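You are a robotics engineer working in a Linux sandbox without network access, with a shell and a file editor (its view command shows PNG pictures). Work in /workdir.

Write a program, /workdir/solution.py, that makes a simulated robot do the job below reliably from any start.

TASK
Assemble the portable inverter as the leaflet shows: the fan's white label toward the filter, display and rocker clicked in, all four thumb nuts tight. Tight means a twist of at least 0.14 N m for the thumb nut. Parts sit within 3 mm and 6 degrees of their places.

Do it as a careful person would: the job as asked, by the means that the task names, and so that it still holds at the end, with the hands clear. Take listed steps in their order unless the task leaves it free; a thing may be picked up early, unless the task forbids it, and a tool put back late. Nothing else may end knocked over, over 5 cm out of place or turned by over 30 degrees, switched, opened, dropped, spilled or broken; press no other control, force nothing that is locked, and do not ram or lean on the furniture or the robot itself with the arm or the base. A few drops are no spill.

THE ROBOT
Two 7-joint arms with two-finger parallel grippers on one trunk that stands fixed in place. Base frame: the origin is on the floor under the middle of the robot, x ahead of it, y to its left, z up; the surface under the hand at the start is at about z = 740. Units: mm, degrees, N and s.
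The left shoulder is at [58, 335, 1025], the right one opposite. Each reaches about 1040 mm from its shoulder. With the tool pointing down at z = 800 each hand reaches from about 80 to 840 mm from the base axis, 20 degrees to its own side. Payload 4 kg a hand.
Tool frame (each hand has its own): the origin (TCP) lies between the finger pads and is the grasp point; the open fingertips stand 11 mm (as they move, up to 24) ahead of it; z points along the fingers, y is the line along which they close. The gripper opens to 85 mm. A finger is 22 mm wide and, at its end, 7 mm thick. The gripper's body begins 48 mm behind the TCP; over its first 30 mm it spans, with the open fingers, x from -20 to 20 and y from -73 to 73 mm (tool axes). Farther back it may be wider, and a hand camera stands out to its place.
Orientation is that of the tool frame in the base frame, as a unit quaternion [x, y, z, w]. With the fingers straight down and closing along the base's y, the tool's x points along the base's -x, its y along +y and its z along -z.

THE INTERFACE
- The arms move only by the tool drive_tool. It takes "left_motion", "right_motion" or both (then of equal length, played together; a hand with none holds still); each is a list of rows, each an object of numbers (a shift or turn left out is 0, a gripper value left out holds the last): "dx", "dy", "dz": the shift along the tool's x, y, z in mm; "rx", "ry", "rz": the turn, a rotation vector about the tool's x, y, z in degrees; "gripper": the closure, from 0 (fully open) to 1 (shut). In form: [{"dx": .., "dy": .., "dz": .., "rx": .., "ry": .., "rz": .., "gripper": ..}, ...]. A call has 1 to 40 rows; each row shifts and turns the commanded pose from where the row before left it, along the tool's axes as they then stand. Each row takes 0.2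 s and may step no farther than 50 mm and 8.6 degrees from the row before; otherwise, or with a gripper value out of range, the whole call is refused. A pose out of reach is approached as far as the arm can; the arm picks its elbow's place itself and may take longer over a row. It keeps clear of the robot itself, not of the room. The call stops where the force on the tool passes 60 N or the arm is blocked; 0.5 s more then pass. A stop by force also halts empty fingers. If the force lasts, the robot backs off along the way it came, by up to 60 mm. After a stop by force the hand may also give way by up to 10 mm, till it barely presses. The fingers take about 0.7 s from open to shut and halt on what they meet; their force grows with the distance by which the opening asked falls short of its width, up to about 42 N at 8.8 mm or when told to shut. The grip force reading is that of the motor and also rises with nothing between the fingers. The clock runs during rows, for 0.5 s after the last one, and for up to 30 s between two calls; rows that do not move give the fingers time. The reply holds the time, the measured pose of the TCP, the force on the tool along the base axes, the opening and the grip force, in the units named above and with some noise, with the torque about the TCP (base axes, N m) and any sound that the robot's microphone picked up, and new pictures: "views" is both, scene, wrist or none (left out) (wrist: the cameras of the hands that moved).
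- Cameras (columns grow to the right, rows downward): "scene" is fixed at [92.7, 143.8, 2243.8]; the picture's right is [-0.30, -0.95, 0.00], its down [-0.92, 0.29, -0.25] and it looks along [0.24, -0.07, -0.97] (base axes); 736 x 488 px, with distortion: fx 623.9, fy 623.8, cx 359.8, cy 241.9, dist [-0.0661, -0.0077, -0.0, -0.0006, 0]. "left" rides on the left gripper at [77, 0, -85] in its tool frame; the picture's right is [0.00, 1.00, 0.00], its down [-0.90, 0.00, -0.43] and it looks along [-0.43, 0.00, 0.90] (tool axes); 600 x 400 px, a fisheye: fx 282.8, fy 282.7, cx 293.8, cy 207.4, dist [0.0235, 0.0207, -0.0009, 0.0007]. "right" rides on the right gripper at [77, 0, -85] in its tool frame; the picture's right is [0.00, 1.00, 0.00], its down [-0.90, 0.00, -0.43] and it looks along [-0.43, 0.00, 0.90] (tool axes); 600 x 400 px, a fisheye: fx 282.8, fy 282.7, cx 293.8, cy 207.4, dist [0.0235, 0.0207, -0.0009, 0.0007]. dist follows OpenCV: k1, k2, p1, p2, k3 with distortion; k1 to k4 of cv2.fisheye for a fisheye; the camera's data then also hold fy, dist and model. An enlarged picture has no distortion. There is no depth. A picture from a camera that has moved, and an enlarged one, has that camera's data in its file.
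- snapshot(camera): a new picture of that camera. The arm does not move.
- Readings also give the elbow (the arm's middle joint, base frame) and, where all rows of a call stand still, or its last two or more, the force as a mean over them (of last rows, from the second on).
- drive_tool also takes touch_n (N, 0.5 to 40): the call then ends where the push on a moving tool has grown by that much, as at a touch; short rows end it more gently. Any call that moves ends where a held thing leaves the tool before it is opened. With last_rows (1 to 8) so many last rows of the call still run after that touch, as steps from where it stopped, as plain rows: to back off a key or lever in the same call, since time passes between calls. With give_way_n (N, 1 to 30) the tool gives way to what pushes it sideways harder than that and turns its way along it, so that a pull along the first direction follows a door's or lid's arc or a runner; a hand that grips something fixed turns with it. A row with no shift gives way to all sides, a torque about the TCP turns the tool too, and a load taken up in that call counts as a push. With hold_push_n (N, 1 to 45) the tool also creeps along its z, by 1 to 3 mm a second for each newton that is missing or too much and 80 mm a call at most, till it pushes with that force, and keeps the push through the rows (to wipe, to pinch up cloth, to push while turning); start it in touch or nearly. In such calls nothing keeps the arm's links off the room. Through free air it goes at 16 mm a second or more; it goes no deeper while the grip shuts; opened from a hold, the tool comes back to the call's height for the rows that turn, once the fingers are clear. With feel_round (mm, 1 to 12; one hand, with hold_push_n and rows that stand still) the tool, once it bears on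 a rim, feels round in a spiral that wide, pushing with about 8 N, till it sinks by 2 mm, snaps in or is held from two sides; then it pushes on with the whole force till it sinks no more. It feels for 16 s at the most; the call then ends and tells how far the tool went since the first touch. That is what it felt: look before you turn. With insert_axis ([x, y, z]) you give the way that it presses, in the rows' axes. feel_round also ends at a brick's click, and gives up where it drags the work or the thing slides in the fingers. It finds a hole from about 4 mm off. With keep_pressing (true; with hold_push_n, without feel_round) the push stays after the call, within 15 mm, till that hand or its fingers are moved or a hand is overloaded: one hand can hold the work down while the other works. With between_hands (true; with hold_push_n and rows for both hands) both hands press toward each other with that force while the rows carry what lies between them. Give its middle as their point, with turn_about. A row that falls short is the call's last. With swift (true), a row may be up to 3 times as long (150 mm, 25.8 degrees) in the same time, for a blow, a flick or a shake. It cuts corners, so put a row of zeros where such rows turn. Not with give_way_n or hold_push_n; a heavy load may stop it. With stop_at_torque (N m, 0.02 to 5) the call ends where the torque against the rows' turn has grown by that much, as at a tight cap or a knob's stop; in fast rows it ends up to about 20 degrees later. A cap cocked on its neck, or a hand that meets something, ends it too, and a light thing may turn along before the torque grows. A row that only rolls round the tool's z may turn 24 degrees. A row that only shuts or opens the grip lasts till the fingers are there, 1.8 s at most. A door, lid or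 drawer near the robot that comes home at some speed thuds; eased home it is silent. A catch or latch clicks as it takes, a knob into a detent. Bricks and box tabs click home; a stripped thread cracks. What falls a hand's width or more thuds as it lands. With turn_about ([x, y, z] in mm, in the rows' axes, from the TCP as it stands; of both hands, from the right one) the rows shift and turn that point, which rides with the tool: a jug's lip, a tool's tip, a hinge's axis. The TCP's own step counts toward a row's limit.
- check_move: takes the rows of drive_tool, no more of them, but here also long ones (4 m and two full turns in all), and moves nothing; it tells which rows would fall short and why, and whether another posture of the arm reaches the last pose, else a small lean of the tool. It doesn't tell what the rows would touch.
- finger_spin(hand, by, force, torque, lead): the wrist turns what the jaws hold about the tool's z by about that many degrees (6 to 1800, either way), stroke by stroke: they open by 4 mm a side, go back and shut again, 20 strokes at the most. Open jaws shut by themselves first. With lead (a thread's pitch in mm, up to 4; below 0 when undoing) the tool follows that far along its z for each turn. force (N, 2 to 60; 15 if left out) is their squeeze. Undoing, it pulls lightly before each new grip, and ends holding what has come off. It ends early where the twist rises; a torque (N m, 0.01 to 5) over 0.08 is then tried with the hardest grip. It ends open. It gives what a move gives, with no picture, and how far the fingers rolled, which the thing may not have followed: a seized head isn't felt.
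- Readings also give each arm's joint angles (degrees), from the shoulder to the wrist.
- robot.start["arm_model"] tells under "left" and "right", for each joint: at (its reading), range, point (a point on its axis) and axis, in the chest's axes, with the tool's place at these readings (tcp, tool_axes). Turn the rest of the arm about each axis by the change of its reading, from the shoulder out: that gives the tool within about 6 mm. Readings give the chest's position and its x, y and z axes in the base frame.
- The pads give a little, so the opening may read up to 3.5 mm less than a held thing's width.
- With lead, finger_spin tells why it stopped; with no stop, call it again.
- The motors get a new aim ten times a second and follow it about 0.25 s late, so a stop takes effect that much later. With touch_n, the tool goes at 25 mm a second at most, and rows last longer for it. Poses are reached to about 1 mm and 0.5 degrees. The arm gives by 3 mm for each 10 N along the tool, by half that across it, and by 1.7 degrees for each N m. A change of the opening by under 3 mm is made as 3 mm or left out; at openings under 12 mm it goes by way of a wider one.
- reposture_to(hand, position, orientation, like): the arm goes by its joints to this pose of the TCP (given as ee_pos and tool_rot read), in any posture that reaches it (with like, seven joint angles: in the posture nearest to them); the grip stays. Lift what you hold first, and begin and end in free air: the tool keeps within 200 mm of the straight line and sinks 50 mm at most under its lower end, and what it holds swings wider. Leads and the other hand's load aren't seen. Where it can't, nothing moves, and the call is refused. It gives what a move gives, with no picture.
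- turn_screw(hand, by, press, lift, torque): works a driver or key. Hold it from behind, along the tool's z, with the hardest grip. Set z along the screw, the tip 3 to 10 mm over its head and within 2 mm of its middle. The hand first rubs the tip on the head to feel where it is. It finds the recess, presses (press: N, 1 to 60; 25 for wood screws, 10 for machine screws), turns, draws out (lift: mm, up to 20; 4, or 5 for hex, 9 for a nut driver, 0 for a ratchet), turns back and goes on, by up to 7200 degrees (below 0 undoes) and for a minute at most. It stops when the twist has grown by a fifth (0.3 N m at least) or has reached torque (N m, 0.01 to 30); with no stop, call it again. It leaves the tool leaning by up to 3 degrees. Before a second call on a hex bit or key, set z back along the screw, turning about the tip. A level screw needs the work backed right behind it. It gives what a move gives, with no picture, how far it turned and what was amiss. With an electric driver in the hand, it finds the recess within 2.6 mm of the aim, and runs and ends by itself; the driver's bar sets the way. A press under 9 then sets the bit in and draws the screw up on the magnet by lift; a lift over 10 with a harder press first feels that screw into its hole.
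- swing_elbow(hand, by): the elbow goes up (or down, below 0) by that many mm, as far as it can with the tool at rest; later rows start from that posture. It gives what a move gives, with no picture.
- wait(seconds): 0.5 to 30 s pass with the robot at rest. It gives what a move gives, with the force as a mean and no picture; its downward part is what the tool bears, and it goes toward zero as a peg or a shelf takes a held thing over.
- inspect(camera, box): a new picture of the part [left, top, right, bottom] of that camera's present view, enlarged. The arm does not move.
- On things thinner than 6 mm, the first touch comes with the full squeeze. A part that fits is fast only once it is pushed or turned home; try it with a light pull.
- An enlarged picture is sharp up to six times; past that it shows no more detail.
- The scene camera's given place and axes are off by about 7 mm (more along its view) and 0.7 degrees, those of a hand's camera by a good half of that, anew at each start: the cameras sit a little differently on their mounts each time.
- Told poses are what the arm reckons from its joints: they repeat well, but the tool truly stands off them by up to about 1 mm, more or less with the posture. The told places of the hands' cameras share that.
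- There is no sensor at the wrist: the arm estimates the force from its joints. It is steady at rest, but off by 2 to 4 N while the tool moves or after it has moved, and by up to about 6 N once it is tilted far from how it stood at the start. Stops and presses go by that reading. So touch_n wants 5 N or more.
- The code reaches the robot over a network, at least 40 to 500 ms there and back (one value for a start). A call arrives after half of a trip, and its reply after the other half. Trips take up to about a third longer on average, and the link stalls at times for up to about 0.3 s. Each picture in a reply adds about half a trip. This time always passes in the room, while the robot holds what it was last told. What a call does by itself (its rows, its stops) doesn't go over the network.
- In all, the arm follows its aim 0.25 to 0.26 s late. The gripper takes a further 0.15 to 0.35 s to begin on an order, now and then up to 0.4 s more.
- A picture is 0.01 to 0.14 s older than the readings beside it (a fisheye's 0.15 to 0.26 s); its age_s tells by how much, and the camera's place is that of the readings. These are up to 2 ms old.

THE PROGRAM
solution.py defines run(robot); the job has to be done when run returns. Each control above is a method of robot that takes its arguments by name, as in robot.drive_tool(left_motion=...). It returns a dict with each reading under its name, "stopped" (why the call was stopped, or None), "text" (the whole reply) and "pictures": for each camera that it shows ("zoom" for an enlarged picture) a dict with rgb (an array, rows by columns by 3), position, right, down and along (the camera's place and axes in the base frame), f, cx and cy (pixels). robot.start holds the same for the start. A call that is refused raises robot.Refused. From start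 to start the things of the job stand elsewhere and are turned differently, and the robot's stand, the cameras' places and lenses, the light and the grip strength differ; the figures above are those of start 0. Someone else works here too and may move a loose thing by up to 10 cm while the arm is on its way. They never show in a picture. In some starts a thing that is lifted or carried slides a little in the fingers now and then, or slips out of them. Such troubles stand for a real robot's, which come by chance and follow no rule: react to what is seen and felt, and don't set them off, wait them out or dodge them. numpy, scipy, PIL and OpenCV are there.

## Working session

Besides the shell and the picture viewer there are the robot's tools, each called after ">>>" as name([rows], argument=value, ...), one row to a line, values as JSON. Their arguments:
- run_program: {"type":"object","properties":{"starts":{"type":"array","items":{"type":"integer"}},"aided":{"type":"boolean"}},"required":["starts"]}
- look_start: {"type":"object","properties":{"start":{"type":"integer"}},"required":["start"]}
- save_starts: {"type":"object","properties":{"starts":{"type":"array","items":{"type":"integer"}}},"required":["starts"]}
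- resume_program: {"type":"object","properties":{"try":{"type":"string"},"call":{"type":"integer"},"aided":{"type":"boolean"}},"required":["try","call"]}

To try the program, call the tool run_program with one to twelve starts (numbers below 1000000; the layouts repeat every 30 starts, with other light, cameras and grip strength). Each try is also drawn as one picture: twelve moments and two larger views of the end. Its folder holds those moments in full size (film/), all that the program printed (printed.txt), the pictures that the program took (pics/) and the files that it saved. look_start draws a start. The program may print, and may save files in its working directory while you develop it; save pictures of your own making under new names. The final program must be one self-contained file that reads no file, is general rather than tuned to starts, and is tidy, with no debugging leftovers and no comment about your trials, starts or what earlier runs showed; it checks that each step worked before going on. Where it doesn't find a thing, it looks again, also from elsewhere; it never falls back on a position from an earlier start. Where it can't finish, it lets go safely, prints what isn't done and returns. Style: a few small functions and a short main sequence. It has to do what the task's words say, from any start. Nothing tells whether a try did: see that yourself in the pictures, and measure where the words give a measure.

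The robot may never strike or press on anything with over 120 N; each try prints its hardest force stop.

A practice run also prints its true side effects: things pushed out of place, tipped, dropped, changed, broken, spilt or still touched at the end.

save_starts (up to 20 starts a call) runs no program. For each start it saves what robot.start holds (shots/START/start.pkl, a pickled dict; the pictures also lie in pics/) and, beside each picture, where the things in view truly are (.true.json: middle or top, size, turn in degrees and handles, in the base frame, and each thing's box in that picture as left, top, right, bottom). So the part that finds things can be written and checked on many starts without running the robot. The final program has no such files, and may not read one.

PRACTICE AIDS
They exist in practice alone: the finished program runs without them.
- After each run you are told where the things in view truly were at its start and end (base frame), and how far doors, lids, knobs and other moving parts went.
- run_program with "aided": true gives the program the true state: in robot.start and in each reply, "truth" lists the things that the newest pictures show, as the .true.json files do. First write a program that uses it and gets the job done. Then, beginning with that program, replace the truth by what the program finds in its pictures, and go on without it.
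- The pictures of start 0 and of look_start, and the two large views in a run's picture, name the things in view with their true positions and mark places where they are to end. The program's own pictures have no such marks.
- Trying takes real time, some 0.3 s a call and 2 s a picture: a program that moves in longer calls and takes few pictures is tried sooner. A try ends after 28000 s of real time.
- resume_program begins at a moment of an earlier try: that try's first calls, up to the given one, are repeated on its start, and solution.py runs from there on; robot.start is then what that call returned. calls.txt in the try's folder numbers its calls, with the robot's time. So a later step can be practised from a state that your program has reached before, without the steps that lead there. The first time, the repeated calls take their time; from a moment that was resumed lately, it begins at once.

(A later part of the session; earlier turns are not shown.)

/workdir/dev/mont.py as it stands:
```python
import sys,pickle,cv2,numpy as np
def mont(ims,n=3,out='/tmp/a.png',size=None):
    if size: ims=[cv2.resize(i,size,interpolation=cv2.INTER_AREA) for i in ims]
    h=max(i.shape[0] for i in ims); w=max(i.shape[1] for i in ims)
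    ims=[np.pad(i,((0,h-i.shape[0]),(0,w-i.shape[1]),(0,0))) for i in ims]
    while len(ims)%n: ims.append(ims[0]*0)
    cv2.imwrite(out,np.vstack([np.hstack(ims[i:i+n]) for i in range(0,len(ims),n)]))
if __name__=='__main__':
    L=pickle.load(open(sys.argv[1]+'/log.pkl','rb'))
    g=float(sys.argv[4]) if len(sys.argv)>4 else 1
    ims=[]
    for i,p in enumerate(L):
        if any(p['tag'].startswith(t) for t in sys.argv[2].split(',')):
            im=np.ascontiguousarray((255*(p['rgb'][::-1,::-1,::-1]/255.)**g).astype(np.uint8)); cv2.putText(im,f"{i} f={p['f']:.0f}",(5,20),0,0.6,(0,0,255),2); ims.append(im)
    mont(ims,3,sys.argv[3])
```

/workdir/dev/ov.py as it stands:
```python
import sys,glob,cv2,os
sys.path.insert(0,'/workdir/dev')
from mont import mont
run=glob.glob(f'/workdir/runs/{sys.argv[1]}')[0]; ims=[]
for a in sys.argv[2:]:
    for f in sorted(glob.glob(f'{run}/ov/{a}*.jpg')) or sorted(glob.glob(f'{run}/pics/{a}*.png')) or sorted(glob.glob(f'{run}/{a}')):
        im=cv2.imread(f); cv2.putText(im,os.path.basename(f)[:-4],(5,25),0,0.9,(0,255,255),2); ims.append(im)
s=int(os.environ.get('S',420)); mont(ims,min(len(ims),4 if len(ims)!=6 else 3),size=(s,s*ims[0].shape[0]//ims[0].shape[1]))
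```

```bash
cd /workdir && S=400 python dev/ov.py '033_start248' 181 185 236 240 274 345 && cp /tmp/a.png /tmp/b.png && S=400 python dev/ov.py '033_start245' 750 754 && sed -n '/#751/,/#754/p' runs/033_start245/log.txt | cut -c1-200; grep -E '^TAKE rocker' runs/033_start245/log.txt; sed -n '/#186 /,/^Trouble: the fan is not/p' runs/033_start248/log.txt | grep -E 'TAKE|SURVEY|HUNT|STOP' | cut -c1-330
```

```text
  #751 t=1566.3 drive_ l 1  p=[514.6, 146.5, 891.0] F=[0.3, -0.5, 3.1] op=33.7/0.0   
  #752 t=1568.4 drive_ l 6  p=[515.5, 146.3, 795.2] F=[0.6, -2.0, 0.6] op=33.7/0.1   
  FIT refit rocker v[754] s=0.00 c=0.00 n=[0] d=[ 0. -0. -0.  0.  0. -0.]
Trouble: the rocker is not where it should be
WHERE persist > mount > fetch > regrip > pick_up > take_hold > reach_for > look_at > refit
  #755 t=1571.8 drive_ l 1  p=[515.7, 146.0, 795.9] F=[0.6, -1.9, 0.5] op=42.8/0.1   
  #756 t=1573.3 drive_ l 3  p=[515.9, 146.0, 824.1] F=[1.4, 0.8, -0.2] op=42.5/0.0   
  #757 t=1574.9 drive_ l 4  p=[516.2, 146.8, 901.8] F=[1.2, 1.1, 1.2] op=42.5/0.0   
  #758 t=1578.6 repost l   p=[433.8, 377.4, 1089.2] F=[2.2, -0.4, 1.6] op=42.5/0.0 [-28   6   3  99 -30  77 -82]  
  #759 t=1580.8 drive_ l 1  p=[434.0, 377.4, 1089.2] F=[2.2, -0.4, 1.4] op=85.3/0.1   
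  #760 t=1584.5 repost r   p=[501.6, -299.7, 1098.1] F=[1.3, -1.6, 0.3] op=85.3/0.0 [   7   22    2   70    1   93 -158]  
  #761 t=1589.4 repost l   p=[506.1, 417.1, 1098.5] F=[-0.2, 0.2, 0.5] op=85.3/0.0 [  -8   24    3   67    1   95 -158]  
  #762 t=1590.7 repost l   p=[533.9, 369.6, 1098.2] F=[-0.1, 0.9, 1.5] op=85.3/0.0 [  -3   27    2   62    1   96 -158]  
  #765 t=1595.2 repost l   p=[617.2, 184.2, 1097.8] F=[1.4, 0.6, 1.5] op=85.3/0.1 [  15   46   -1   28    2  111 -157]  
  #768 t=1599.1 repost l   p=[504.9, 12.2, 1097.8] F=[1.0, -1.0, 0.4] op=85.3/0.0 [  37   39    0   42    2  104 -158]  
  #771 t=1604.9 repost l   p=[506.3, 416.5, 1098.5] F=[1.2, 0.2, 1.1] op=85.3/0.1 [  -8   24    3   67    1   94 -158]  
  #772 t=1606.3 repost r   p=[528.0, -253.0, 1097.7] F=[0.6, -0.4, 0.9] op=85.3/0.1 [  11   26    1   63    2   96 -158]  
  #775 t=1610.7 repost r   p=[610.3, -166.5, 1098.2] F=[0.9, -1.9, 1.1] op=85.3/0.0 [  18   45    1   29    2  111 -157]  
  #778 t=1614.9 repost r   p=[500.4, 42.3, 1098.0] F=[0.5, -1.0, 0.6] op=85.3/0.1 [  41   46   -1   28    3  111 -158]  
  #781 t=1619.8 repost r   p=[500.8, -299.6, 1098.1] F=[0.8, -0.6, 0.3] op=85.3/0.0 [   6   22    1   70    1   93 -159]  
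   check chassis [609.  80. 797.] 0.64
   check stand [ 633. -158.  758.] 0.74
   check rocker [514. 145. 751.] 0.68
   check nut [ 492. -406.  746.] 0.84
   check nut [ 620. -376.  746.] 0.84
   check nut [ 419. -243.  746.] 0.84
   check nut [ 721. -102.  746.] 0.81
HUNT rocker 781
   check rocker [513. 145. 751.] 0.15
   check rocker [ 491. -402.  751.] 0.11
   check rocker [692.  -5. 751.] 0.09
   check rocker [510. 145. 751.] 0.11
   check rocker [689.  26. 751.] 0.07
   check rocker [513. 145. 751.] 0.68
CLOSE left [513.35 145.11 750.85] 781
  #782 t=1633.3 repost l   p=[497.2, 193.6, 937.2] F=[2.2, -1.7, 2.3] op=85.3/0.2 [  18   26    1   94    0   60 -126]  
  #785 t=1639.8 repost l   p=[553.2, 176.9, 938.2] F=[0.1, 0.4, 1.8] op=85.3/0.2 [ 17  33   0  81   1  66 -57]  
   check rocker [514. 145. 751.] 0.14
   check rocker [583. -70. 751.] 0.11
   check rocker [671. 150. 751.] 0.06
   check rocker [665. 111. 751.] 0.05
   check rocker [505. 149. 751.] 0.05
   check rocker [515. 146. 751.] 0.79
  #788 t=1649.9 repost l   p=[506.0, 417.8, 1098.6] F=[1.7, -1.2, -0.9] op=85.3/0.1 [  -8   23    4   68    1   94 -158]  
HUNTED rocker (array([515., 146., 751.]), array([ 0.,  0., -1.]))
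SURVEY 788 wall -477.0 [('chassis', [609, 80, 797]), ('stand', [633, -158, 758]), ('rocker', [515, 146, 751]), ('nut', [492, -406, 746]), ('nut', [620, -376, 746]), ('nut', [419, -243, 746]), ('nut', 
== STEP 9 rocker call=788 t=1649.9 real=1956 cpu=207
TAKE rocker left w=24.5 tilt=0 cost=11.8 lean=0 grip=[ -0.    -0.    -6.61  -0.    -0.   -90.  ]
  #789 t=1656.8 repost r   p=[434.6, -215.7, 1089.7] F=[1.4, 0.1, -0.8] op=85.3/0.1 [  -4    0   -1  106  -28   63 -108]  
  #790 t=1664.2 repost l   p=[515.1, 146.1, 891.1] F=[0.2, -0.9, 0.1] op=85.3/0.2 [ 22  33   0  91   0  56 -30]  
  FIT refit rocker v[792] s=0.76 c=1.00 n=[47] d=[ 0.07 -0.96 -0.    0.   -0.    0.45]
  #793 t=1668.4 drive_ l 1  p=[515.1, 146.2, 891.4] F=[0.4, -0.9, 0.3] op=34.0/0.1   
  #794 t=1670.6 drive_ l 6  p=[515.7, 146.2, 795.7] F=[0.9, -0.1, 1.1] op=34.0/0.1   
  FIT refit rocker v[796] s=0.00 c=0.00 n=[0] d=[ 0.  0. -0. -0.  0. -0.]
Trouble: the rocker is not where it should be
WHERE persist > mount > fetch > regrip > pick_up > take_hold > reach_for > look_at > refit
  #797 t=1674.1 drive_ l 1  p=[515.8, 146.1, 796.0] F=[0.8, -0.1, 1.1] op=43.2/0.0   
  #798 t=1675.7 drive_ l 3  p=[516.1, 146.7, 824.2] F=[1.9, -0.3, -0.7] op=43.2/0.1   
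  #799 t=1677.5 drive_ l 4  p=[515.9, 147.1, 902.1] F=[2.8, -0.1, -0.3] op=43.2/0.0   
  #800 t=1681.2 repost l   p=[433.7, 377.5, 1089.5] F=[1.1, -1.1, 0.1] op=43.2/0.2 [-28   6   3 100 -30  77 -82]  
  #801 t=1682.9 drive_ l 1  p=[434.0, 377.4, 1089.4] F=[1.0, -0.8, -0.3] op=84.7/0.1   
  #802 t=1686.5 repost r   p=[501.2, -299.5, 1097.7] F=[0.9, -1.2, 0.9] op=85.3/0.0 [   6   22    2   70    1   93 -158]  
  #803 t=1691.4 repost l   p=[505.7, 417.5, 1098.2] F=[0.8, -0.7, 1.1] op=84.7/0.0 [  -9   23    2   68    1   94 -158]  
  #804 t=1693.0 repost l   p=[455.3, 390.3, 1098.8] F=[1.5, 1.1, 1.5] op=84.7/0.1 [  -6   16    1   79    1   91 -159]  
  #807 t=1697.2 repost l   p=[562.8, 193.0, 1098.2] F=[1.1, 0.8, 1.1] op=84.7/0.1 [  17   34    2   50    1  102 -157]  
  #810 t=1701.5 repost l   p=[420.3, 24.4, 1098.5] F=[0.8, 0.7, 3.2] op=84.7/0.0 [  42   26    1   63    2   96 -158]  
  #813 t=1706.7 repost l   p=[505.7, 417.6, 1098.2] F=[0.9, -0.8, -0.1] op=84.7/0.1 [  -8   23    4   67    0   94 -158]  
  #814 t=1708.2 repost r   p=[448.9, -269.4, 1097.8] F=[0.4, -1.3, 1.9] op=85.3/0.0 [  10   15    0   80    2   90 -160]  
  #817 t=1712.6 repost r   p=[561.7, -169.4, 1098.0] F=[-0.1, -1.2, -0.1] op=85.3/0.1 [  19   35    1   48    2  102 -158]  
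  #820 t=1716.8 repost r   p=[415.1, 29.4, 1097.7] F=[0.7, -0.2, 0.0] op=85.3/0.0 [  47   31    1   55    2   99 -158]  
  #823 t=1721.6 repost r   p=[501.3, -299.9, 1098.0] F=[0.1, 0.9, 0.4] op=85.3/0.1 [   6   22    1   70    2   93 -159]  
   check chassis [609.  80. 797.] 0.62
   check stand [ 632. -158.  758.] 0.75
   check rocker [514. 146. 751.] 0.66
   check nut [ 492. -406.  746.] 0.83
   check nut [ 620. -376.  746.] 0.82
   check nut [ 419. -243.  746.] 0.82
   check nut [ 721. -102.  746.] 0.78
HUNT rocker 823
   check rocker [515. 146. 751.] 0.15
   check rocker [695.  -9. 751.] 0.00
   check rocker [693.  34. 751.] 0.03
   check rocker [691.  49. 751.] 0.04
   check rocker [686.  72. 751.] 0.00
   check rocker [514. 146. 751.] 0.66
CLOSE left [514.09 145.58 750.85] 823
  #824 t=1733.9 repost l   p=[497.6, 193.9, 937.7] F=[1.9, -0.6, 2.2] op=84.7/0.1 [  18   26    1   93    0   61 -126]  
  #827 t=1740.4 repost l   p=[554.5, 177.9, 937.5] F=[0.0, -1.2, -0.2] op=84.7/0.1 [ 16  33  -1  81   1  66 -56]  
   check rocker [514. 145. 751.] 0.14
   check rocker [515. 146. 751.] 0.82
  #830 t=1749.6 repost l   p=[506.1, 417.3, 1097.7] F=[1.3, -1.1, 1.4] op=84.7/0.1 [  -9   24    2   67    1   94 -158]  
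HUNTED rocker (array([515., 146., 751.]), array([ 0.,  0., -1.]))
SURVEY 830 wall -477.0 [('chassis', [609, 80, 797]), ('stand', [632, -158, 758]), ('rocker', [515, 146, 751]), ('nut', [492, -406, 746]), ('nut', [620, -376, 746]), ('nut', [419, -243, 746]), ('nut', 
== STEP 9 rocker call=830 t=1749.6 real=2059 cpu=222
TAKE rocker left w=24.5 tilt=0 cost=19.5 lean=0 grip=[ -0.    -0.    -6.61  -0.    -0.   -90.  ]
  #831 t=1756.5 repost r   p=[433.9, -216.6, 1089.8] F=[1.6, -0.8, 1.4] op=85.3/0.0 [  -4    0   -1  106  -28   64 -108]  
  #832 t=1764.0 repost l   p=[514.9, 145.9, 890.5] F=[0.6, 0.6, 1.8] op=84.7/0.0 [ 22  33   0  91   0  56 -30]  
  FIT refit rocker v[834] s=0.78 c=1.00 n=[46] d=[-0.34 -0.79 -0.    0.   -0.    0.13]
  #835 t=1768.0 drive_ l 1  p=[515.0, 145.9, 890.8] F=[0.6, 0.7, 1.8] op=33.7/0.0   
  #836 t=1770.0 drive_ l 6  p=[515.4, 146.8, 796.4] F=[1.0, 0.0, 2.2] op=33.7/0.0   
  FIT refit rocker v[838] s=0.00 c=0.00 n=[0] d=[ 0.  0. -0.  0.  0.  0.]
Trouble: the rocker is not where it should be
WHERE persist > mount > fetch > regrip > pick_up > take_hold > reach_for > look_at > refit
  #839 t=1773.5 drive_ l 1  p=[515.4, 146.8, 796.4] F=[0.9, 0.2, 1.9] op=42.8/0.0   
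  #840 t=1775.1 drive_ l 3  p=[515.0, 147.6, 824.8] F=[1.0, -0.4, 0.3] op=42.8/0.1   
  #841 t=1776.8 drive_ l 4  p=[515.0, 147.9, 901.9] F=[0.7, -1.1, 2.2] op=42.8/0.1   
  #842 t=1780.6 repost l   p=[434.0, 378.1, 1089.6] F=[0.6, -1.8, 2.6] op=42.8/0.2 [-26   6   5  99 -30  77 -82]  
  #843 t=1782.3 drive_ l 1  p=[434.1, 377.9, 1089.4] F=[0.6, -1.8, 2.6] op=84.7/0.1   
Trouble: GAVE UP
== STEP 10 nut call=843 t=1782.3 real=2089 cpu=225
TAKE nut right w=22 tilt=0 cost=0.2 lean=0 grip=[ -0.    -0.    27.05 -90.   155.88   0.  ]
  #844 t=1796.6 repost r   p=[720.5, -102.1, 890.8] F=[0.7, 0.3, 0.3] op=85.3/0.2 [ 19  66  -2  23   2  91 139]  
  FIT refit nut v[846] s=0.90 c=0.89 n=[91] d=[1.18 0.19 0.   0.   0.   0.  ]
  FIT refit nut v[846] s=0.28 c=0.84 n=[91] d=[ 1.67 -0.64  0.    0.   -0.   -0.  ]
  #847 t=1800.6 drive_ r 1  p=[720.8, -102.1, 891.2] F=[0.9, -0.6, 0.9] op=30.9/0.1   
  #848 t=1802.7 drive_ r 6  p=[721.0, -103.2, 794.0] F=[0.7, -0.8, -0.1] op=30.3/0.0   
  FIT refit nut v[850] s=0.88 c=0.92 n=[88] d=[-0.11  0.12  0.    0.    0.    0.  ]
  FIT refit nut v[850] s=0.31 c=0.87 n=[91] d=[ 0.34 -0.57  0.    0.   -0.   -0.  ]
  #851 t=1805.9 drive_ r 1  p=[721.2, -103.1, 791.4] F=[1.9, -1.3, 2.5] op=30.3/0.1   
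  #852 t=1808.2 drive_ r 7 {'touch_n': 8.0} p=[721.1, -103.1, 766.2] F=[0.5, -0.8, 1.0] op=30.3/0.0   
  #853 t=1809.6 drive_ r 1  p=[721.4, -103.0, 766.8] F=[0.4, -0.4, 1.0] op=22.1/34.7   
  #854 t=1811.5 drive_ r 5  p=[720.8, -103.3, 801.6] F=[1.6, -0.3, 1.1] op=22.1/34.7   
DROP nut 0.18 [ 720.76 -103.29  781.05]
  #855 t=1812.9 drive_ r 1  p=[720.9, -103.2, 801.4] F=[1.5, -0.3, 1.5] op=28.9/0.1   
Trouble: the nut was let fall
WHERE persist > mount > fetch
  #856 t=1814.8 drive_ r 5  p=[721.1, -103.2, 903.3] F=[1.6, -0.7, 0.5] op=28.9/0.0   
  #857 t=1828.2 repost r   p=[434.0, -215.8, 1089.7] F=[1.1, -0.1, 0.8] op=28.9/0.1 [   2   -1    4  106  -28   63 -107]  
  #858 t=1830.1 drive_ r 1  p=[434.0, -215.8, 1089.5] F=[1.2, 0.1, 0.7] op=85.3/0.1   
  #859 t=1833.7 repost r   p=[501.5, -299.5, 1097.2] F=[-0.2, -0.1, 0.2] op=85.3/0.1 [   7   22    3   70    1   93 -158]  
  #860 t=1838.6 repost l   p=[505.9, 416.9, 1098.4] F=[1.5, -0.8, 1.4] op=84.7/0.1 [  -8   23    3   68    1   94 -158]  
  #863 t=1843.1 repost l   p=[616.0, 222.1, 1098.1] F=[-0.6, -0.8, 2.2] op=84.7/0.2 [  12   43    0   34    2  108 -158]  
  #866 t=1847.2 repost l   p=[476.3, 53.5, 1098.7] F=[0.9, 0.5, 1.4] op=84.7/0.1 [  35   30    1   56    1   99 -158]  
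  #869 t=1852.1 repost l   p=[506.4, 417.7, 1098.0] F=[1.3, 0.5, 2.4] op=84.7/0.1 [  -8   23    4   67    1   94 -158]  
  #872 t=1856.8 repost r   p=[615.0, -198.3, 1097.2] F=[0.3, -0.7, 0.6] op=85.3/0.1 [  15   44    2   31    0  110 -157]  
  #875 t=1860.9 repost r   p=[471.9, 1.4, 1098.1] F=[0.5, -0.5, 1.4] op=85.3/0.1 [  41   35    1   48    2  102 -158]  
  #878 t=1865.4 repost r   p=[501.1, -300.2, 1097.3] F=[0.9, -0.9, 0.7] op=85.3/0.0 [   6   22    2   70    1   93 -158]  
   check chassis [609.  80. 797.] 0.64
   check stand [ 633. -158.  758.] 0.75
   check rocker [513. 145. 751.] 0.69
   check nut [ 492. -406.  746.] 0.84
   check nut [ 620. -376.  746.] 0.83
   check nut [ 419. -243.  746.] 0.77
HUNT rocker 878
   check rocker [513. 145. 751.] 0.15
   check rocker [678.  91. 751.] 0.07
   check rocker [681.  69. 751.] 0.07
   check rocker [689.  -6. 751.] 0.00
   check rocker [688.  32. 751.] 0.06
   check rocker [513. 145. 751.] 0.69
CLOSE left [513.26 144.99 750.85] 878
  #879 t=1876.2 repost l   p=[496.5, 192.6, 937.3] F=[0.3, 0.3, 1.0] op=84.7/0.0 [  18   26    1   93    0   61 -126]  
  #882 t=1882.7 repost l   p=[553.5, 177.0, 937.6] F=[-1.4, 0.0, 1.6] op=84.7/0.0 [ 17  33   0  82   0  65 -56]  
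   check rocker [514. 145. 751.] 0.14
   check rocker [510. 146. 751.] 0.09
   check rocker [584. -75. 751.] 0.09
   check rocker [514. 146. 751.] 0.81
  #885 t=1892.2 repost l   p=[506.0, 417.5, 1098.6] F=[1.0, 0.1, 2.8] op=84.7/0.0 [  -8   23    4   68    1   94 -158]  
HUNTED rocker (array([514., 146., 751.]), array([ 0.,  0., -1.]))
HUNT nut 885
   check nut [ 721. -103.  746.] 0.79
CLOSE right [ 720.64 -102.9   746.5 ] 885
  #886 t=1899.1 repost r   p=[686.3, -138.5, 932.0] F=[1.3, -0.6, 0.6] op=85.3/0.0 [  17   55   -1   40    1   86 -151]  
  #889 t=1914.3 repost r   p=[699.2, -58.5, 932.0] F=[1.6, -0.9, 0.7] op=85.3/0.1 [22 66 -3 16  3 98 93]  
   check nut [ 721. -103.  746.] 0.74
  #892 t=1930.5 repost r   p=[501.5, -299.3, 1097.4] F=[1.0, -1.0, 0.2] op=85.3/0.1 [   7   22    3   70    1   93 -158]  
HUNTED nut (array([ 721., -103.,  746.]), array([0., 0., 1.]))
SURVEY 892 wall -477.0 [('chassis', [609, 80, 797]), ('stand', [633, -158, 758]), ('rocker', [514, 146, 751]), ('nut', [492, -406, 746]), ('nut', [620, -376, 746]), ('nut', [419, -243, 746]), ('nut', 
== STEP 10 nut call=892 t=1930.5 real=2229 cpu=242
TAKE nut right w=22 tilt=0 cost=0.1 lean=0 grip=[  0.     0.    27.05 155.88  90.    -0.  ]
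  #893 t=1936.3 repost l   p=[433.8, 377.7, 1089.2] F=[2.6, -1.1, 1.7] op=84.7/0.1 [-30   6   1  99 -30  77 -82]  
  #894 t=1943.3 repost r   p=[720.3, -103.3, 891.4] F=[0.9, -0.6, 0.2] op=85.3/0.0 [ 18  66  -3  23   3  91 -41]  
  FIT refit nut v[896] s=0.90 c=0.86 n=[91] d=[-0.33  0.54  0.    0.    0.   -0.  ]
  FIT refit nut v[896] s=0.31 c=0.80 n=[91] d=[-0.1   0.36  0.    0.    0.    0.  ]
  #897 t=1947.1 drive_ r 1  p=[720.3, -103.5, 891.2] F=[0.8, -0.6, 0.2] op=30.9/0.0   
  #898 t=1949.3 drive_ r 6  p=[721.4, -103.4, 795.0] F=[2.2, -0.9, 1.7] op=30.9/0.1   
  FIT refit nut v[900] s=0.85 c=0.89 n=[88] d=[-0.03  0.14  0.    0.    0.    0.  ]
  FIT refit nut v[900] s=0.28 c=0.83 n=[89] d=[-0.44  0.31  0.    0.    0.    0.  ]
  #901 t=1952.5 drive_ r 1  p=[721.4, -103.2, 791.2] F=[2.2, 0.1, 0.6] op=30.9/0.1   
  #902 t=1954.8 drive_ r 7 {'touch_n': 8.0} p=[721.7, -103.4, 767.2] F=[1.7, -1.2, 0.4] op=30.9/0.0   
  #903 t=1956.2 drive_ r 1  p=[721.6, -103.5, 766.7] F=[1.3, -0.7, 0.8] op=21.8/32.4   
  #904 t=1958.1 drive_ r 5  p=[721.4, -103.2, 801.9] F=[1.0, -0.6, 0.3] op=21.8/32.8   
  #905 t=1960.0 drive_ r 5  p=[721.3, -103.2, 905.7] F=[1.1, 0.2, -1.4] op=21.8/32.9   
  #906 t=1961.4 repost r   p=[676.3, -26.0, 906.7] F=[1.5, -0.8, 1.3] op=21.8/32.6 [ 26  62   0  29   0  89 -47]  
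  FIT refit chassis v[908] s=0.70 c=0.70 n=[231] d=[ 0.5   0.03 -0.    0.    0.    0.05]
  FIT find_place ? v[910] s=0.67 c=0.00 n=[33] d=[-0.5  -0.65  0.    0.    0.    0.  ]
  FIT side_view chassis v[914] s=0.64 c=0.79 n=[430] d=[ 1.06  0.92 -0.   -0.   -0.   -0.03]
  FIT refit nut v[912, 914] s=0.88 c=0.94 n=[68, 23] d=[-0.31 -0.22  0.19 -0.44  0.48  0.  ]
  FIT refit nut v[912, 914] s=0.36 c=0.90 n=[78, 23] d=[-0.26  0.24 -2.71 -7.01 -3.92 -0.24]
  #915 t=1971.8 drive_ r 3  p=[675.3, -26.8, 873.6] F=[1.1, -0.7, 0.1] op=21.8/32.8   
< truncated lines 191-199 >
...26  4.97 -0.07 -0.28  0.06] hold [-0.77 -0.18  0.44 -0.55  0.42  0.  ]
  #925 t=2000.2 finger r  {'by': 170, 'lead': 0.8, 'torque': 0.25} p=[674.9, -26.8, 854.8] F=[0.8, -0.3, 0.8] op=32.3/0.1 [ 29  62  10  38  -8  80 -94]  fingers rolled: 170.0 | strokes: 3
  #926 t=2001.6 drive_ r 1  p=[674.9, -26.9, 854.7] F=[0.7, -0.5, 0.8] op=41.5/0.1   
  #927 t=2003.1 drive_ r 3  p=[675.1, -26.4, 883.3] F=[0.9, -0.8, 0.6] op=41.5/0.0   
  #928 t=2004.7 drive_ r 1  p=[674.9, -26.3, 882.9] F=[0.9, -0.9, 0.3] op=60.5/0.0   
  FIT side_view chassis v[932] s=0.63 c=0.88 n=[339] d=[ 1.33  0.88 -0.   -0.   -0.   -0.04]
  FIT refit nut v[930, 932] s=0.82 c=0.92 n=[89, 110] d=[ 0.09  0.28 -0.68  0.34  1.22 -0.  ]
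  FIT refit nut v[930, 932] s=0.39 c=0.76 n=[91, 102] d=[-1.69 -0.33  2.91  0.18  0.07 -0.  ]
ERROR nut 0.25 4.38
== STEP 11 nut call=932 t=2008.0 real=2341 cpu=246
TAKE nut right w=22 tilt=0 cost=1.4 lean=0 grip=[   0.     -0.     27.05 -173.87   46.59    0.  ]
  #933 t=2012.4 drive_ r 1  p=[674.5, -26.4, 899.2] F=[1.8, 0.3, 0.5] op=60.5/0.1   
  #934 t=2017.0 repost r   p=[419.5, -243.1, 899.5] F=[1.3, 0.2, 1.4] op=60.5/0.1 [  16   19    3  113   -2   48 -122]  
  FIT refit nut v[936] s=0.93 c=0.90 n=[90] d=[-0.36  0.16  0.    0.    0.    0.  ]
  FIT refit nut v[936] s=0.34 c=0.46 n=[91] d=[ 6.24  3.49  0.    0.   -0.   -0.  ]
  #937 t=2020.7 drive_ r 1  p=[419.5, -243.0, 899.4] F=[-0.3, 0.1, 1.8] op=31.6/0.1   
  #938 t=2022.8 drive_ r 6  p=[419.4, -242.7, 794.7] F=[1.0, -0.7, 0.6] op=31.6/0.1   
  FIT refit nut v[940] s=0.87 c=0.91 n=[88] d=[0.04 0.41 0.   0.   0.   0.  ]
  FIT refit nut v[940] s=0.25 c=0.85 n=[88] d=[-0.4 -0.9  0.   0.  -0.  -0. ]
  #941 t=2026.0 drive_ r 1  p=[419.5, -242.6, 791.3] F=[0.4, -1.6, 0.2] op=31.6/0.1   
  #942 t=2028.3 drive_ r 7 {'touch_n': 8.0} p=[420.2, -242.5, 766.8] F=[1.6, -0.2, 2.0] op=31.6/0.0   
  #943 t=2029.7 drive_ r 1  p=[420.1, -242.5, 766.8] F=[1.7, -0.6, 1.8] op=21.8/31.2   
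  #944 t=2031.6 drive_ r 5  p=[420.3, -242.1, 802.0] F=[1.9, -0.9, 0.3] op=21.8/30.6   
  #945 t=2033.5 drive_ r 5  p=[419.7, -242.7, 907.2] F=[0.8, -0.5, 0.7] op=21.8/31.5   
  #946 t=2038.6 repost r   p=[537.2, 180.1, 906.9] F=[1.1, -0.5, 1.1] op=21.8/30.6 [  47   66    0   20    0   94 -128]  
  FIT refit chassis v[948] s=0.65 c=0.90 n=[275] d=[ 0.36  1.41 -0.01 -0.   -0.   -0.05]
  FIT find_place ? v[950] s=0.67 c=0.00 n=[32] d=[-1.26 -0.34  0.    0.    0.   -0.  ]
  FIT side_view chassis v[954] s=0.71 c=0.87 n=[298] d=[ 0.21 -0.65  0.   -0.   -0.   -0.04]
  FIT refit nut v[952, 954] s=0.94 c=0.89 n=[69, 51] d=[ 0.02  0.42  0.28  0.34  0.98 -0.  ]
  FIT refit nut v[952, 954] s=0.34 c=0.77 n=[76, 82] d=[-0.23 -0.2   0.09  3.44 -5.83  0.18]
  #955 t=2049.2 drive_ r 4  p=[540.4, 194.0, 872.9] F=[0.9, -0.3, 1.0] op=21.8/31.1   
  #956 t=2050.5 drive_ r 2 {'touch_n': 8.0} p=[540.2, 193.8, 863.4] F=[0.5, -0.7, 1.1] op=21.8/30.5   
  FIT side_view chassis v[960] s=0.72 c=0.94 n=[165] d=[ 0.13 -0.49  0.    0.    0.    0.14]
  FIT refit nut v[958, 960] s=0.91 c=0.89 n=[69, 48] d=[ 0.08 -0.19 -0.31  0.03  0.05 -0.  ]
  FIT refit nut v[958, 960] s=0.42 c=0.62 n=[90, 92] d=[-3.97 -2.58  7.81 -3.86  6.62  0.22]
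  #961 t=2056.3 drive_ r 1 {'touch_n': 8.0} p=[540.1, 193.7, 863.3] F=[0.4, -0.7, 1.0] op=21.8/31.0   
  #962 t=2058.3 drive_ r 6 {'touch_n': 10} p=[540.8, 194.0, 855.4] F=[1.2, -1.0, 1.1] op=21.8/30.4   
  #963 t=2059.4 drive_ r 1 {'touch_n': 10} p=[540.8, 194.0, 855.4] F=[1.6, -0.6, 1.7] op=21.8/31.1   
  #964 t=2060.5 drive_ r 1 {'touch_n': 10} p=[540.8, 194.0, 855.4] F=[2.6, 0.3, 2.5] op=21.8/30.6   
HEIGHT nut True [ 0.27  0.02  5.24 -0.09  0.19 -0.12] hold [-0.03  0.28 -0.03  0.37  1.03 -0.  ]
  #965 t=2084.2 finger r  {'by': 170, 'lead': 0.8, 'torque': 0.25} p=[540.6, 194.5, 855.4] F=[1.8, -0.7, 0.4] op=32.3/0.0 [  48   72    2   17   -1   92 -118]  fingers rolled: 170.0 | strokes: 3
  #966 t=2085.6 drive_ r 1  p=[540.6, 194.5, 855.3] F=[1.6, -0.5, 0.4] op=41.5/0.1   
  #967 t=2087.1 drive_ r 3  p=[540.7, 194.6, 882.4] F=[0.0, 1.0, 0.4] op=41.1/0.0   
  #968 t=2088.6 drive_ r 1  p=[540.7, 194.7, 882.9] F=[0.2, 0.9, 0.6] op=60.5/0.1   
  FIT side_view chassis v[972] s=0.69 c=0.89 n=[228] d=[ 0.12 -0.7   0.    0.    0.    0.13]
  FIT refit nut v[970, 972] s=0.87 c=0.90 n=[96, 96] d=[ 0.08  0.07 -0.27  0.16  0.38 -0.  ]
  FIT refit nut v[970, 972] s=0.34 c=0.82 n=[95, 101] d=[-0.18  0.06 -0.58 -0.3  -0.45 -0.  ]
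ERROR nut 0.36 5.03
== STEP 12 nut call=972 t=2091.9 real=2464 cpu=252
TAKE nut right w=22 tilt=0 cost=0.0 lean=0 grip=[  0.     0.    27.05 155.88  90.    -0.  ]
  #973 t=2095.4 drive_ r 1  p=[537.1, 182.0, 898.6] F=[1.8, -0.9, 0.8] op=60.5/0.0   
  #974 t=2101.6 repost r   p=[619.9, -376.0, 899.0] F=[2.5, -1.2, 0.8] op=60.5/0.0 [ -5  41   0  74   0  65 -16]  
  FIT refit nut v[976] s=0.88 c=0.88 n=[91] d=[-0.09 -0.16  0.    0.    0.   -0.  ]
  FIT refit nut v[976] s=0.29 c=0.76 n=[91] d=[ 0.24 -0.47  0.    0.    0.    0.  ]
  #977 t=2105.2 drive_ r 1  p=[619.9, -375.9, 898.7] F=[2.4, -1.3, 0.7] op=31.6/0.0   
  #978 t=2107.3 drive_ r 6  p=[620.1, -376.5, 794.8] F=[1.1, -0.2, 0.9] op=31.6/0.0   
  FIT refit nut v[980] s=0.81 c=0.85 n=[88] d=[-0.12  0.32  0.    0.    0.   -0.  ]
  FIT refit nut v[980] s=0.23 c=0.78 n=[89] d=[-0.25  0.32  0.    0.    0.    0.  ]
  #981 t=2110.5 drive_ r 1  p=[620.0, -376.4, 792.0] F=[0.6, -0.9, 0.9] op=31.3/0.1   
  #982 t=2112.7 drive_ r 7 {'touch_n': 8.0} p=[620.5, -375.9, 766.6] F=[1.2, -0.1, 1.3] op=31.3/0.1   
  #983 t=2114.4 drive_ r 1  p=[620.6, -375.8, 766.7] F=[1.1, -0.2, 1.5] op=21.1/31.2   
  #984 t=2116.3 drive_ r 5  p=[620.9, -376.7, 801.9] F=[1.6, -0.2, 0.3] op=21.1/30.5   
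  #985 t=2118.2 drive_ r 5  p=[620.2, -375.9, 907.4] F=[1.1, -1.2, 1.2] op=21.1/30.5   
  #986 t=2120.9 repost r   p=[578.9, -42.1, 907.0] F=[1.0, -1.4, 0.9] op=21.1/31.3 [ 29  45   1  65  -1  70 -50]  
  FIT refit chassis v[988] s=0.72 c=0.82 n=[392] d=[-0.87 -1.03  0.    0.    0.    0.06]
  FIT find_place ? v[990] s=0.62 c=0.00 n=[32] d=[-0.41 -0.96  0.   -0.    0.    0.  ]
  FIT side_view chassis v[994] s=0.65 c=0.79 n=[379] d=[ 1.54  0.31 -0.   -0.   -0.   -0.06]
  FIT refit nut v[992, 994] s=0.85 c=0.93 n=[65, 4] d=[-0.51  0.2   0.55 -1.01 -0.69 -0.01]
  FIT refit nut v[992, 994] s=0.33 c=0.53 n=[78, 9] d=[ 3.83 -6.27  2.5  -5.56 -3.28 -0.16]
  #995 t=2131.3 drive_ r 3  p=[577.4, -42.7, 873.1] F=[1.7, -1.5, 0.2] op=21.1/30.9   
  #996 t=2132.6 drive_ r 2 {'touch_n': 8.0} p=[576.7, -42.9, 862.3] F=[1.3, -1.5, 0.2] op=21.1/30.7   
  FIT side_view chassis v[1000] s=0.64 c=0.77 n=[391] d=[ 1.48  0.38 -0.   -0.   -0.   -0.06]
  FIT refit nut v[998, 1000] s=0.91 c=0.89 n=[66, 3] d=[-0.39 -0.26  0.18 -0.33 -0.4  -0.  ]
  FIT refit nut v[998, 1000] s=0.42 c=0.36 n=[79, 26] d=[ 3.82 -6.82  7.36 -0.74 -0.52 -0.  ]
  #1001 t=2138.3 drive_ r 1 {'touch_n': 8.0} p=[576.7, -42.8, 862.8] F=[2.0, -0.8, 1.1] op=21.1/30.2   
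  #1002 t=2140.3 drive_ r 6 {'touch_n': 10} p=[577.0, -42.4, 855.3] F=[-0.8, 1.8, 2.9] op=21.1/30.4   
  #1003 t=2141.4 drive_ r 1 {'touch_n': 10} p=[577.0, -42.4, 855.3] F=[-0.6, 3.0, 2.8] op=21.1/30.8   
  #1004 t=2142.4 drive_ r 1 {'touch_n': 10} p=[577.0, -42.4, 855.3] F=[-1.1, 2.5, 4.5] op=21.1/30.4   
HEIGHT nut True [-0.64 -0.13  5.78  0.01 -0.03  0.14] hold [-0.78 -0.21  0.73 -1.34 -1.09 -0.01]
  #1005 t=2159.9 finger r  {'by': 170, 'lead': 0.8, 'torque': 0.25} p=[577.1, -43.2, 854.5] F=[1.7, -0.5, 1.0] op=32.3/0.0 [ 36  47  14  72 -12  60 -91]  fingers rolled: 170.0 | strokes: 3
  #1006 t=2161.4 drive_ r 1  p=[577.1, -43.2, 854.4] F=[1.8, -0.5, 1.2] op=41.1/0.0   
  #1007 t=2162.9 drive_ r 3  p=[576.3, -43.8, 882.4] F=[1.8, -1.5, 0.2] op=41.1/0.0   
  #1008 t=2164.5 drive_ r 1  p=[575.7, -44.2, 882.2] F=[0.8, -0.6, 1.9] op=60.5/0.0   
  FIT side_view chassis v[1012] s=0.63 c=0.80 n=[246] d=[ 1.68  0.12 -0.   -0.   -0.   -0.17]
  FIT refit nut v[1010, 1012] s=0.73 c=0.92 n=[96, 106] d=[ 0.7   0.01 -0.95 -0.44  0.8   0.  ]
  FIT refit nut v[1010, 1012] s=0.40 c=0.86 n=[98, 104] d=[-0.58 -0.45 -3.05 -0.2  -0.59 -0.  ]
ERROR nut 0.15 4.91
== STEP 13 nut call=1012 t=2167.8 real=2575 cpu=257
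TAKE nut right w=22 tilt=15 cost=1.0 lean=0 grip=[ -5.12   2.96  29.07  42.81 159.78  -5.64]
  #1013 t=2172.0 drive_ r 1  p=[575.8, -44.0, 900.1] F=[1.4, -0.3, 1.0] op=60.5/0.0   
  #1014 t=2180.6 repost r   p=[496.9, -393.1, 900.6] F=[1.1, -0.6, 2.3] op=60.5/0.0 [ 1 30 -1 96 17 60 58]  
  FIT refit nut v[1016] s=0.92 c=0.92 n=[96] d=[-0.95 -0.18  0.    0.    0.   -0.  ]
  FIT refit nut v[1016] s=0.33 c=0.86 n=[97] d=[-0.38  0.5   0.    0.   -0.    0.  ]
  #1017 t=2184.4 drive_ r 1  p=[495.9, -393.7, 900.8] F=[1.1, -1.6, 2.2] op=31.3/0.0   
  #1018 t=2186.5 drive_ r 6  p=[496.2, -392.6, 795.9] F=[1.2, -0.2, 1.8] op=31.3/0.1   
  FIT refit nut v[1020] s=0.86 c=0.92 n=[96] d=[ 0.24 -0.12  0.    0.    0.   -0.  ]
  FIT refit nut v[1020] s=0.30 c=0.78 n=[98] d=[-0.35 -0.17  0.    0.    0.    0.  ]
  #1021 t=2189.7 drive_ r 1  p=[495.2, -394.8, 792.4] F=[0.1, -0.4, 1.8] op=31.3/0.1   
  #1022 t=2192.0 drive_ r 7 {'touch_n': 8.0} p=[493.2, -400.4, 768.6] F=[1.7, 0.6, 1.5] op=31.3/0.1   
  #1023 t=2193.6 drive_ r 1  p=[493.4, -400.2, 768.5] F=[1.9, 0.5, 1.4] op=21.8/31.7   
  #1024 t=2195.5 drive_ r 5  p=[493.5, -400.5, 804.2] F=[-0.2, -1.7, 1.1] op=21.8/31.5   
  #1025 t=2197.4 drive_ r 5  p=[493.9, -400.5, 909.4] F=[0.9, -1.1, 0.2] op=21.8/31.7   
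  #1026 t=2200.7 repost r   p=[433.2, 5.1, 908.9] F=[1.3, -0.5, 0.3] op=21.8/31.4 [43 43 -2 70  5 81 14]  
  FIT refit nut v[1028] s=0.85 c=0.89 n=[79] d=[-0.72 -0.31  1.33  0.07  0.02 -0.  ]
  FIT refit nut v[1028] s=0.33 c=0.43 n=[98] d=[-3.12 -1.43  9.64  0.16 -0.41  0.  ]
  #1029 t=2205.3 drive_ r 8  p=[434.7, 3.9, 791.8] F=[0.4, -0.5, 2.5] op=21.8/31.6   
  #1030 t=2208.0 drive_ r 9 {'touch_n': 8.0} p=[434.3, 4.3, 768.4] F=[0.3, -1.0, 3.1] op=21.8/31.9   
  #1031 t=2209.4 drive_ r 1  p=[434.3, 4.1, 767.3] F=[0.8, -0.9, 0.0] op=30.9/0.0   
  #1032 t=2210.9 drive_ r 3  p=[438.2, 10.4, 794.3] F=[0.6, -0.7, 0.8] op=30.9/0.1   
TAKE nut left w=22 tilt=0 cost=0.0 lean=0 grip=[  0.     0.    27.05 155.88  90.    -0.  ]
  #1033 t=2214.3 drive_ r 5  p=[438.0, 9.9, 905.9] F=[1.4, -0.9, 1.1] op=30.9/0.1   
  #1034 t=2221.4 repost r   p=[434.9, -216.1, 1089.2] F=[1.0, 0.6, 0.1] op=30.9/0.0 [   3   -1    6  106  -28   63 -107]  
  #1035 t=2223.3 drive_ r 1  p=[435.0, -216.0, 1089.1] F=[0.9, 0.6, 0.1] op=85.3/0.1   
  #1036 t=2227.9 repost l   p=[431.0, 0.2, 890.9] F=[1.4, -0.9, 0.6] op=84.7/0.0 [ 41  34  -1  90   1  56 -12]  
  FIT refit nut v[1038] s=0.88 c=0.87 n=[92] d=[0.15 0.37 0.   0.   0.   0.  ]
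  FIT refit nut v[1038] s=0.27 c=0.83 n=[92] d=[ 0.24  0.69  0.    0.    0.   -0.  ]
  #1039 t=2232.1 drive_ l 1  p=[431.2, 0.5, 891.1] F=[1.3, -0.8, 0.6] op=31.3/0.1   
  #1040 t=2234.2 drive_ l 6  p=[431.3, 0.3, 795.0] F=[1.3, -2.5, 2.9] op=31.3/0.0   
  FIT refit nut v[1042] s=0.80 c=0.85 n=[89] d=[-0.01  0.27  0.    0.    0.   -0.  ]
  FIT refit nut v[1042] s=0.18 c=0.74 n=[90] d=[ 0.26  0.3   0.    0.   -0.    0.  ]
  #1043 t=2237.4 drive_ l 1  p=[431.7, -0.0, 792.0] F=[1.5, -2.3, 3.4] op=31.3/0.0   
  #1044 t=2239.7 drive_ l 7 {'touch_n': 8.0} p=[431.9, -0.0, 766.8] F=[0.2, -0.7, 1.5] op=31.3/0.1   
  #1045 t=2241.1 drive_ l 1  p=[431.9, -0.1, 767.0] F=[0.1, -0.6, 1.5] op=21.8/32.0   
  #1046 t=2243.0 drive_ l 5  p=[431.9, -0.1, 801.7] F=[1.4, -1.1, 1.3] op=21.8/31.8   
  #1047 t=2244.9 drive_ l 5  p=[431.8, -0.3, 906.9] F=[0.9, -0.4, 0.6] op=21.8/31.9   
  #1048 t=2248.0 repost l   p=[638.4, 208.8, 906.9] F=[1.7, -0.9, 0.9] op=21.8/31.9 [12 44  1 66 -1 70 10]  
  FIT refit chassis v[1050] s=0.72 c=0.80 n=[425] d=[ 1.23  0.23 -0.   -0.   -0.   -0.14]
  FIT find_place ? v[1052] s=0.65 c=0.00 n=[32] d=[-1.26 -0.93  0.   -0.    0.   -0.  ]
  FIT side_view chassis v[1056] s=0.70 c=0.74 n=[403] d=[-1.91 -0.77  0.    0.    0.    0.02]
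  FIT refit nut v[1054, 1056] s=0.90 c=0.94 n=[71, 9] d=[-0.49  0.14  0.56 -0.27 -0.12 -0.  ]
  FIT refit nut v[1054, 1056] s=0.30 c=0.84 n=[78, 10] d=[ 0.08  0.14 -0.16  2.16  1.17 -0.02]
  #1057 t=2258.3 drive_ l 3  p=[638.3, 208.0, 872.7] F=[1.5, -0.7, 3.2] op=21.8/32.2   
  #1058 t=2260.3 drive_ l 2 {'touch_n': 8.0} p=[639.1, 208.7, 863.0] F=[2.1, -0.3, 1.5] op=21.8/31.9   
  FIT side_view chassis v[1062] s=0.70 c=0.75 n=[409] d=[-1.69 -0.87  0.    0.    0.    0.07]
  FIT refit nut v[1060, 1062] s=0.92 c=0.91 n=[69, 12] d=[ 0.26 -0.19  0.13  0.33 -0.06  0.  ]
  FIT refit nut v[1060, 1062] s=0.37 c=0.81 n=[83, 10] d=[-0.07 -0.14 -0.12  3.59  2.3  -0.07]
  #1063 t=2266.0 drive_ l 1 {'touch_n': 8.0} p=[639.1, 208.7, 863.1] F=[2.2, -0.1, 1.6] op=21.8/31.8   
  #1064 t=2268.1 drive_ l 6 {'touch_n': 10} p=[638.4, 208.9, 855.6] F=[1.3, 1.0, 3.9] op=21.8/31.3   
  #1065 t=2269.1 drive_ l 1 {'touch_n': 10} p=[638.5, 208.9, 855.6] F=[1.4, 0.9, 4.5] op=21.8/32.0   
  #1066 t=2270.2 drive_ l 1 {'touch_n': 10} p=[638.5, 208.9, 855.6] F=[0.9, 1.0, 5.9] op=21.8/31.7   
HEIGHT nut True [ 0.2  -0.07  5.78 -0.13 -0.04 -0.17] hold [-0.2  -0.05  0.69  0.06 -0.18  0.  ]
  #1067 t=2279.6 finger l  {'by': 170, 'lead': 0.8, 'torque': 0.25} p=[638.3, 209.7, 853.6] F=[0.6, -0.1, 0.4] op=32.6/0.1 [ -6  54 -40  69  34  68 158]  fingers rolled: 170.0 | strokes: 2
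  #1068 t=2281.3 drive_ l 1  p=[638.3, 209.7, 853.5] F=[0.7, -0.1, 0.4] op=41.5/0.1   
  #1069 t=2282.7 drive_ l 3  p=[638.0, 209.5, 881.6] F=[2.1, -0.3, -0.3] op=41.5/0.1   
  #1070 t=2284.2 drive_ l 1  p=[638.0, 209.8, 881.6] F=[2.1, -0.4, -0.2] op=60.9/0.0   
  FIT side_view chassis v[1074] s=0.65 c=0.73 n=[294] d=[-2.09 -0.9   0.    0.    0.    0.03]
  FIT refit nut v[1072, 1074] s=0.78 c=0.87 n=[96, 99] d=[ 0.65 -0.21 -1.33  0.68 -0.07  0.  ]
  FIT refit nut v[1072, 1074] s=0.39 c=0.81 n=[99, 84] d=[ 0.28 -0.45 -0.56  0.26 -0.09  0.  ]
ERROR nut 0.89 4.50
  #1075 t=2290.1 drive_ l 1  p=[638.7, 209.6, 898.7] F=[1.1, 0.6, 2.0] op=60.9/0.0   
  #1076 t=2303.2 repost l   p=[434.0, 377.7, 1089.1] F=[0.8, 0.8, 2.1] op=60.9/0.1 [-27   6   4 100 -30  77 -82]  
  #1077 t=2304.9 drive_ l 1  p=[434.0, 377.6, 1089.4] F=[0.2, 1.2, 1.7] op=85.3/0.1   
The inverter is assembled.
== END call=1077 t=2304.9 real=2730 cpu=265
TAKE rocker left w=31.8 tilt=0 cost=0.0 lean=0 grip=[  0.     0.    36.07 180.     0.    -0.  ]
TAKE rocker left w=24.5 tilt=0 cost=3.7 lean=0 grip=[ -0.    -0.    -6.61  -0.    -0.   -90.  ]
TAKE rocker left w=24.5 tilt=0 cost=11.8 lean=0 grip=[ -0.    -0.    -6.61  -0.    -0.   -90.  ]
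TAKE rocker left w=24.5 tilt=0 cost=19.5 lean=0 grip=[ -0.    -0.    -6.61  -0.    -0.   -90.  ]
HUNT nut 212
HUNTED nut (array([482., -99., 746.]), array([0., 0., 1.]))
SURVEY 219 wall -477.0 [('chassis', [593, 83, 786]), ('cover', [657, 457, 794]), ('board', [478, 414, 764]), ('stand', [631, -158, 758]), ('filter', [629, -157, 777]), ('outlet', [630, -107, 785]), ('louvre', [578, -319, 750]), ('fan', [468, -8, 751]), ('display', [413, -229, 750]), ('rocker', [472, -423, 751]), ('nut', [810, -2
TAKE fan right w=60 tilt=30 cost=4.3 lean=0 grip=[ 12.84   0.    34.01   0.   -60.     0.  ]
```

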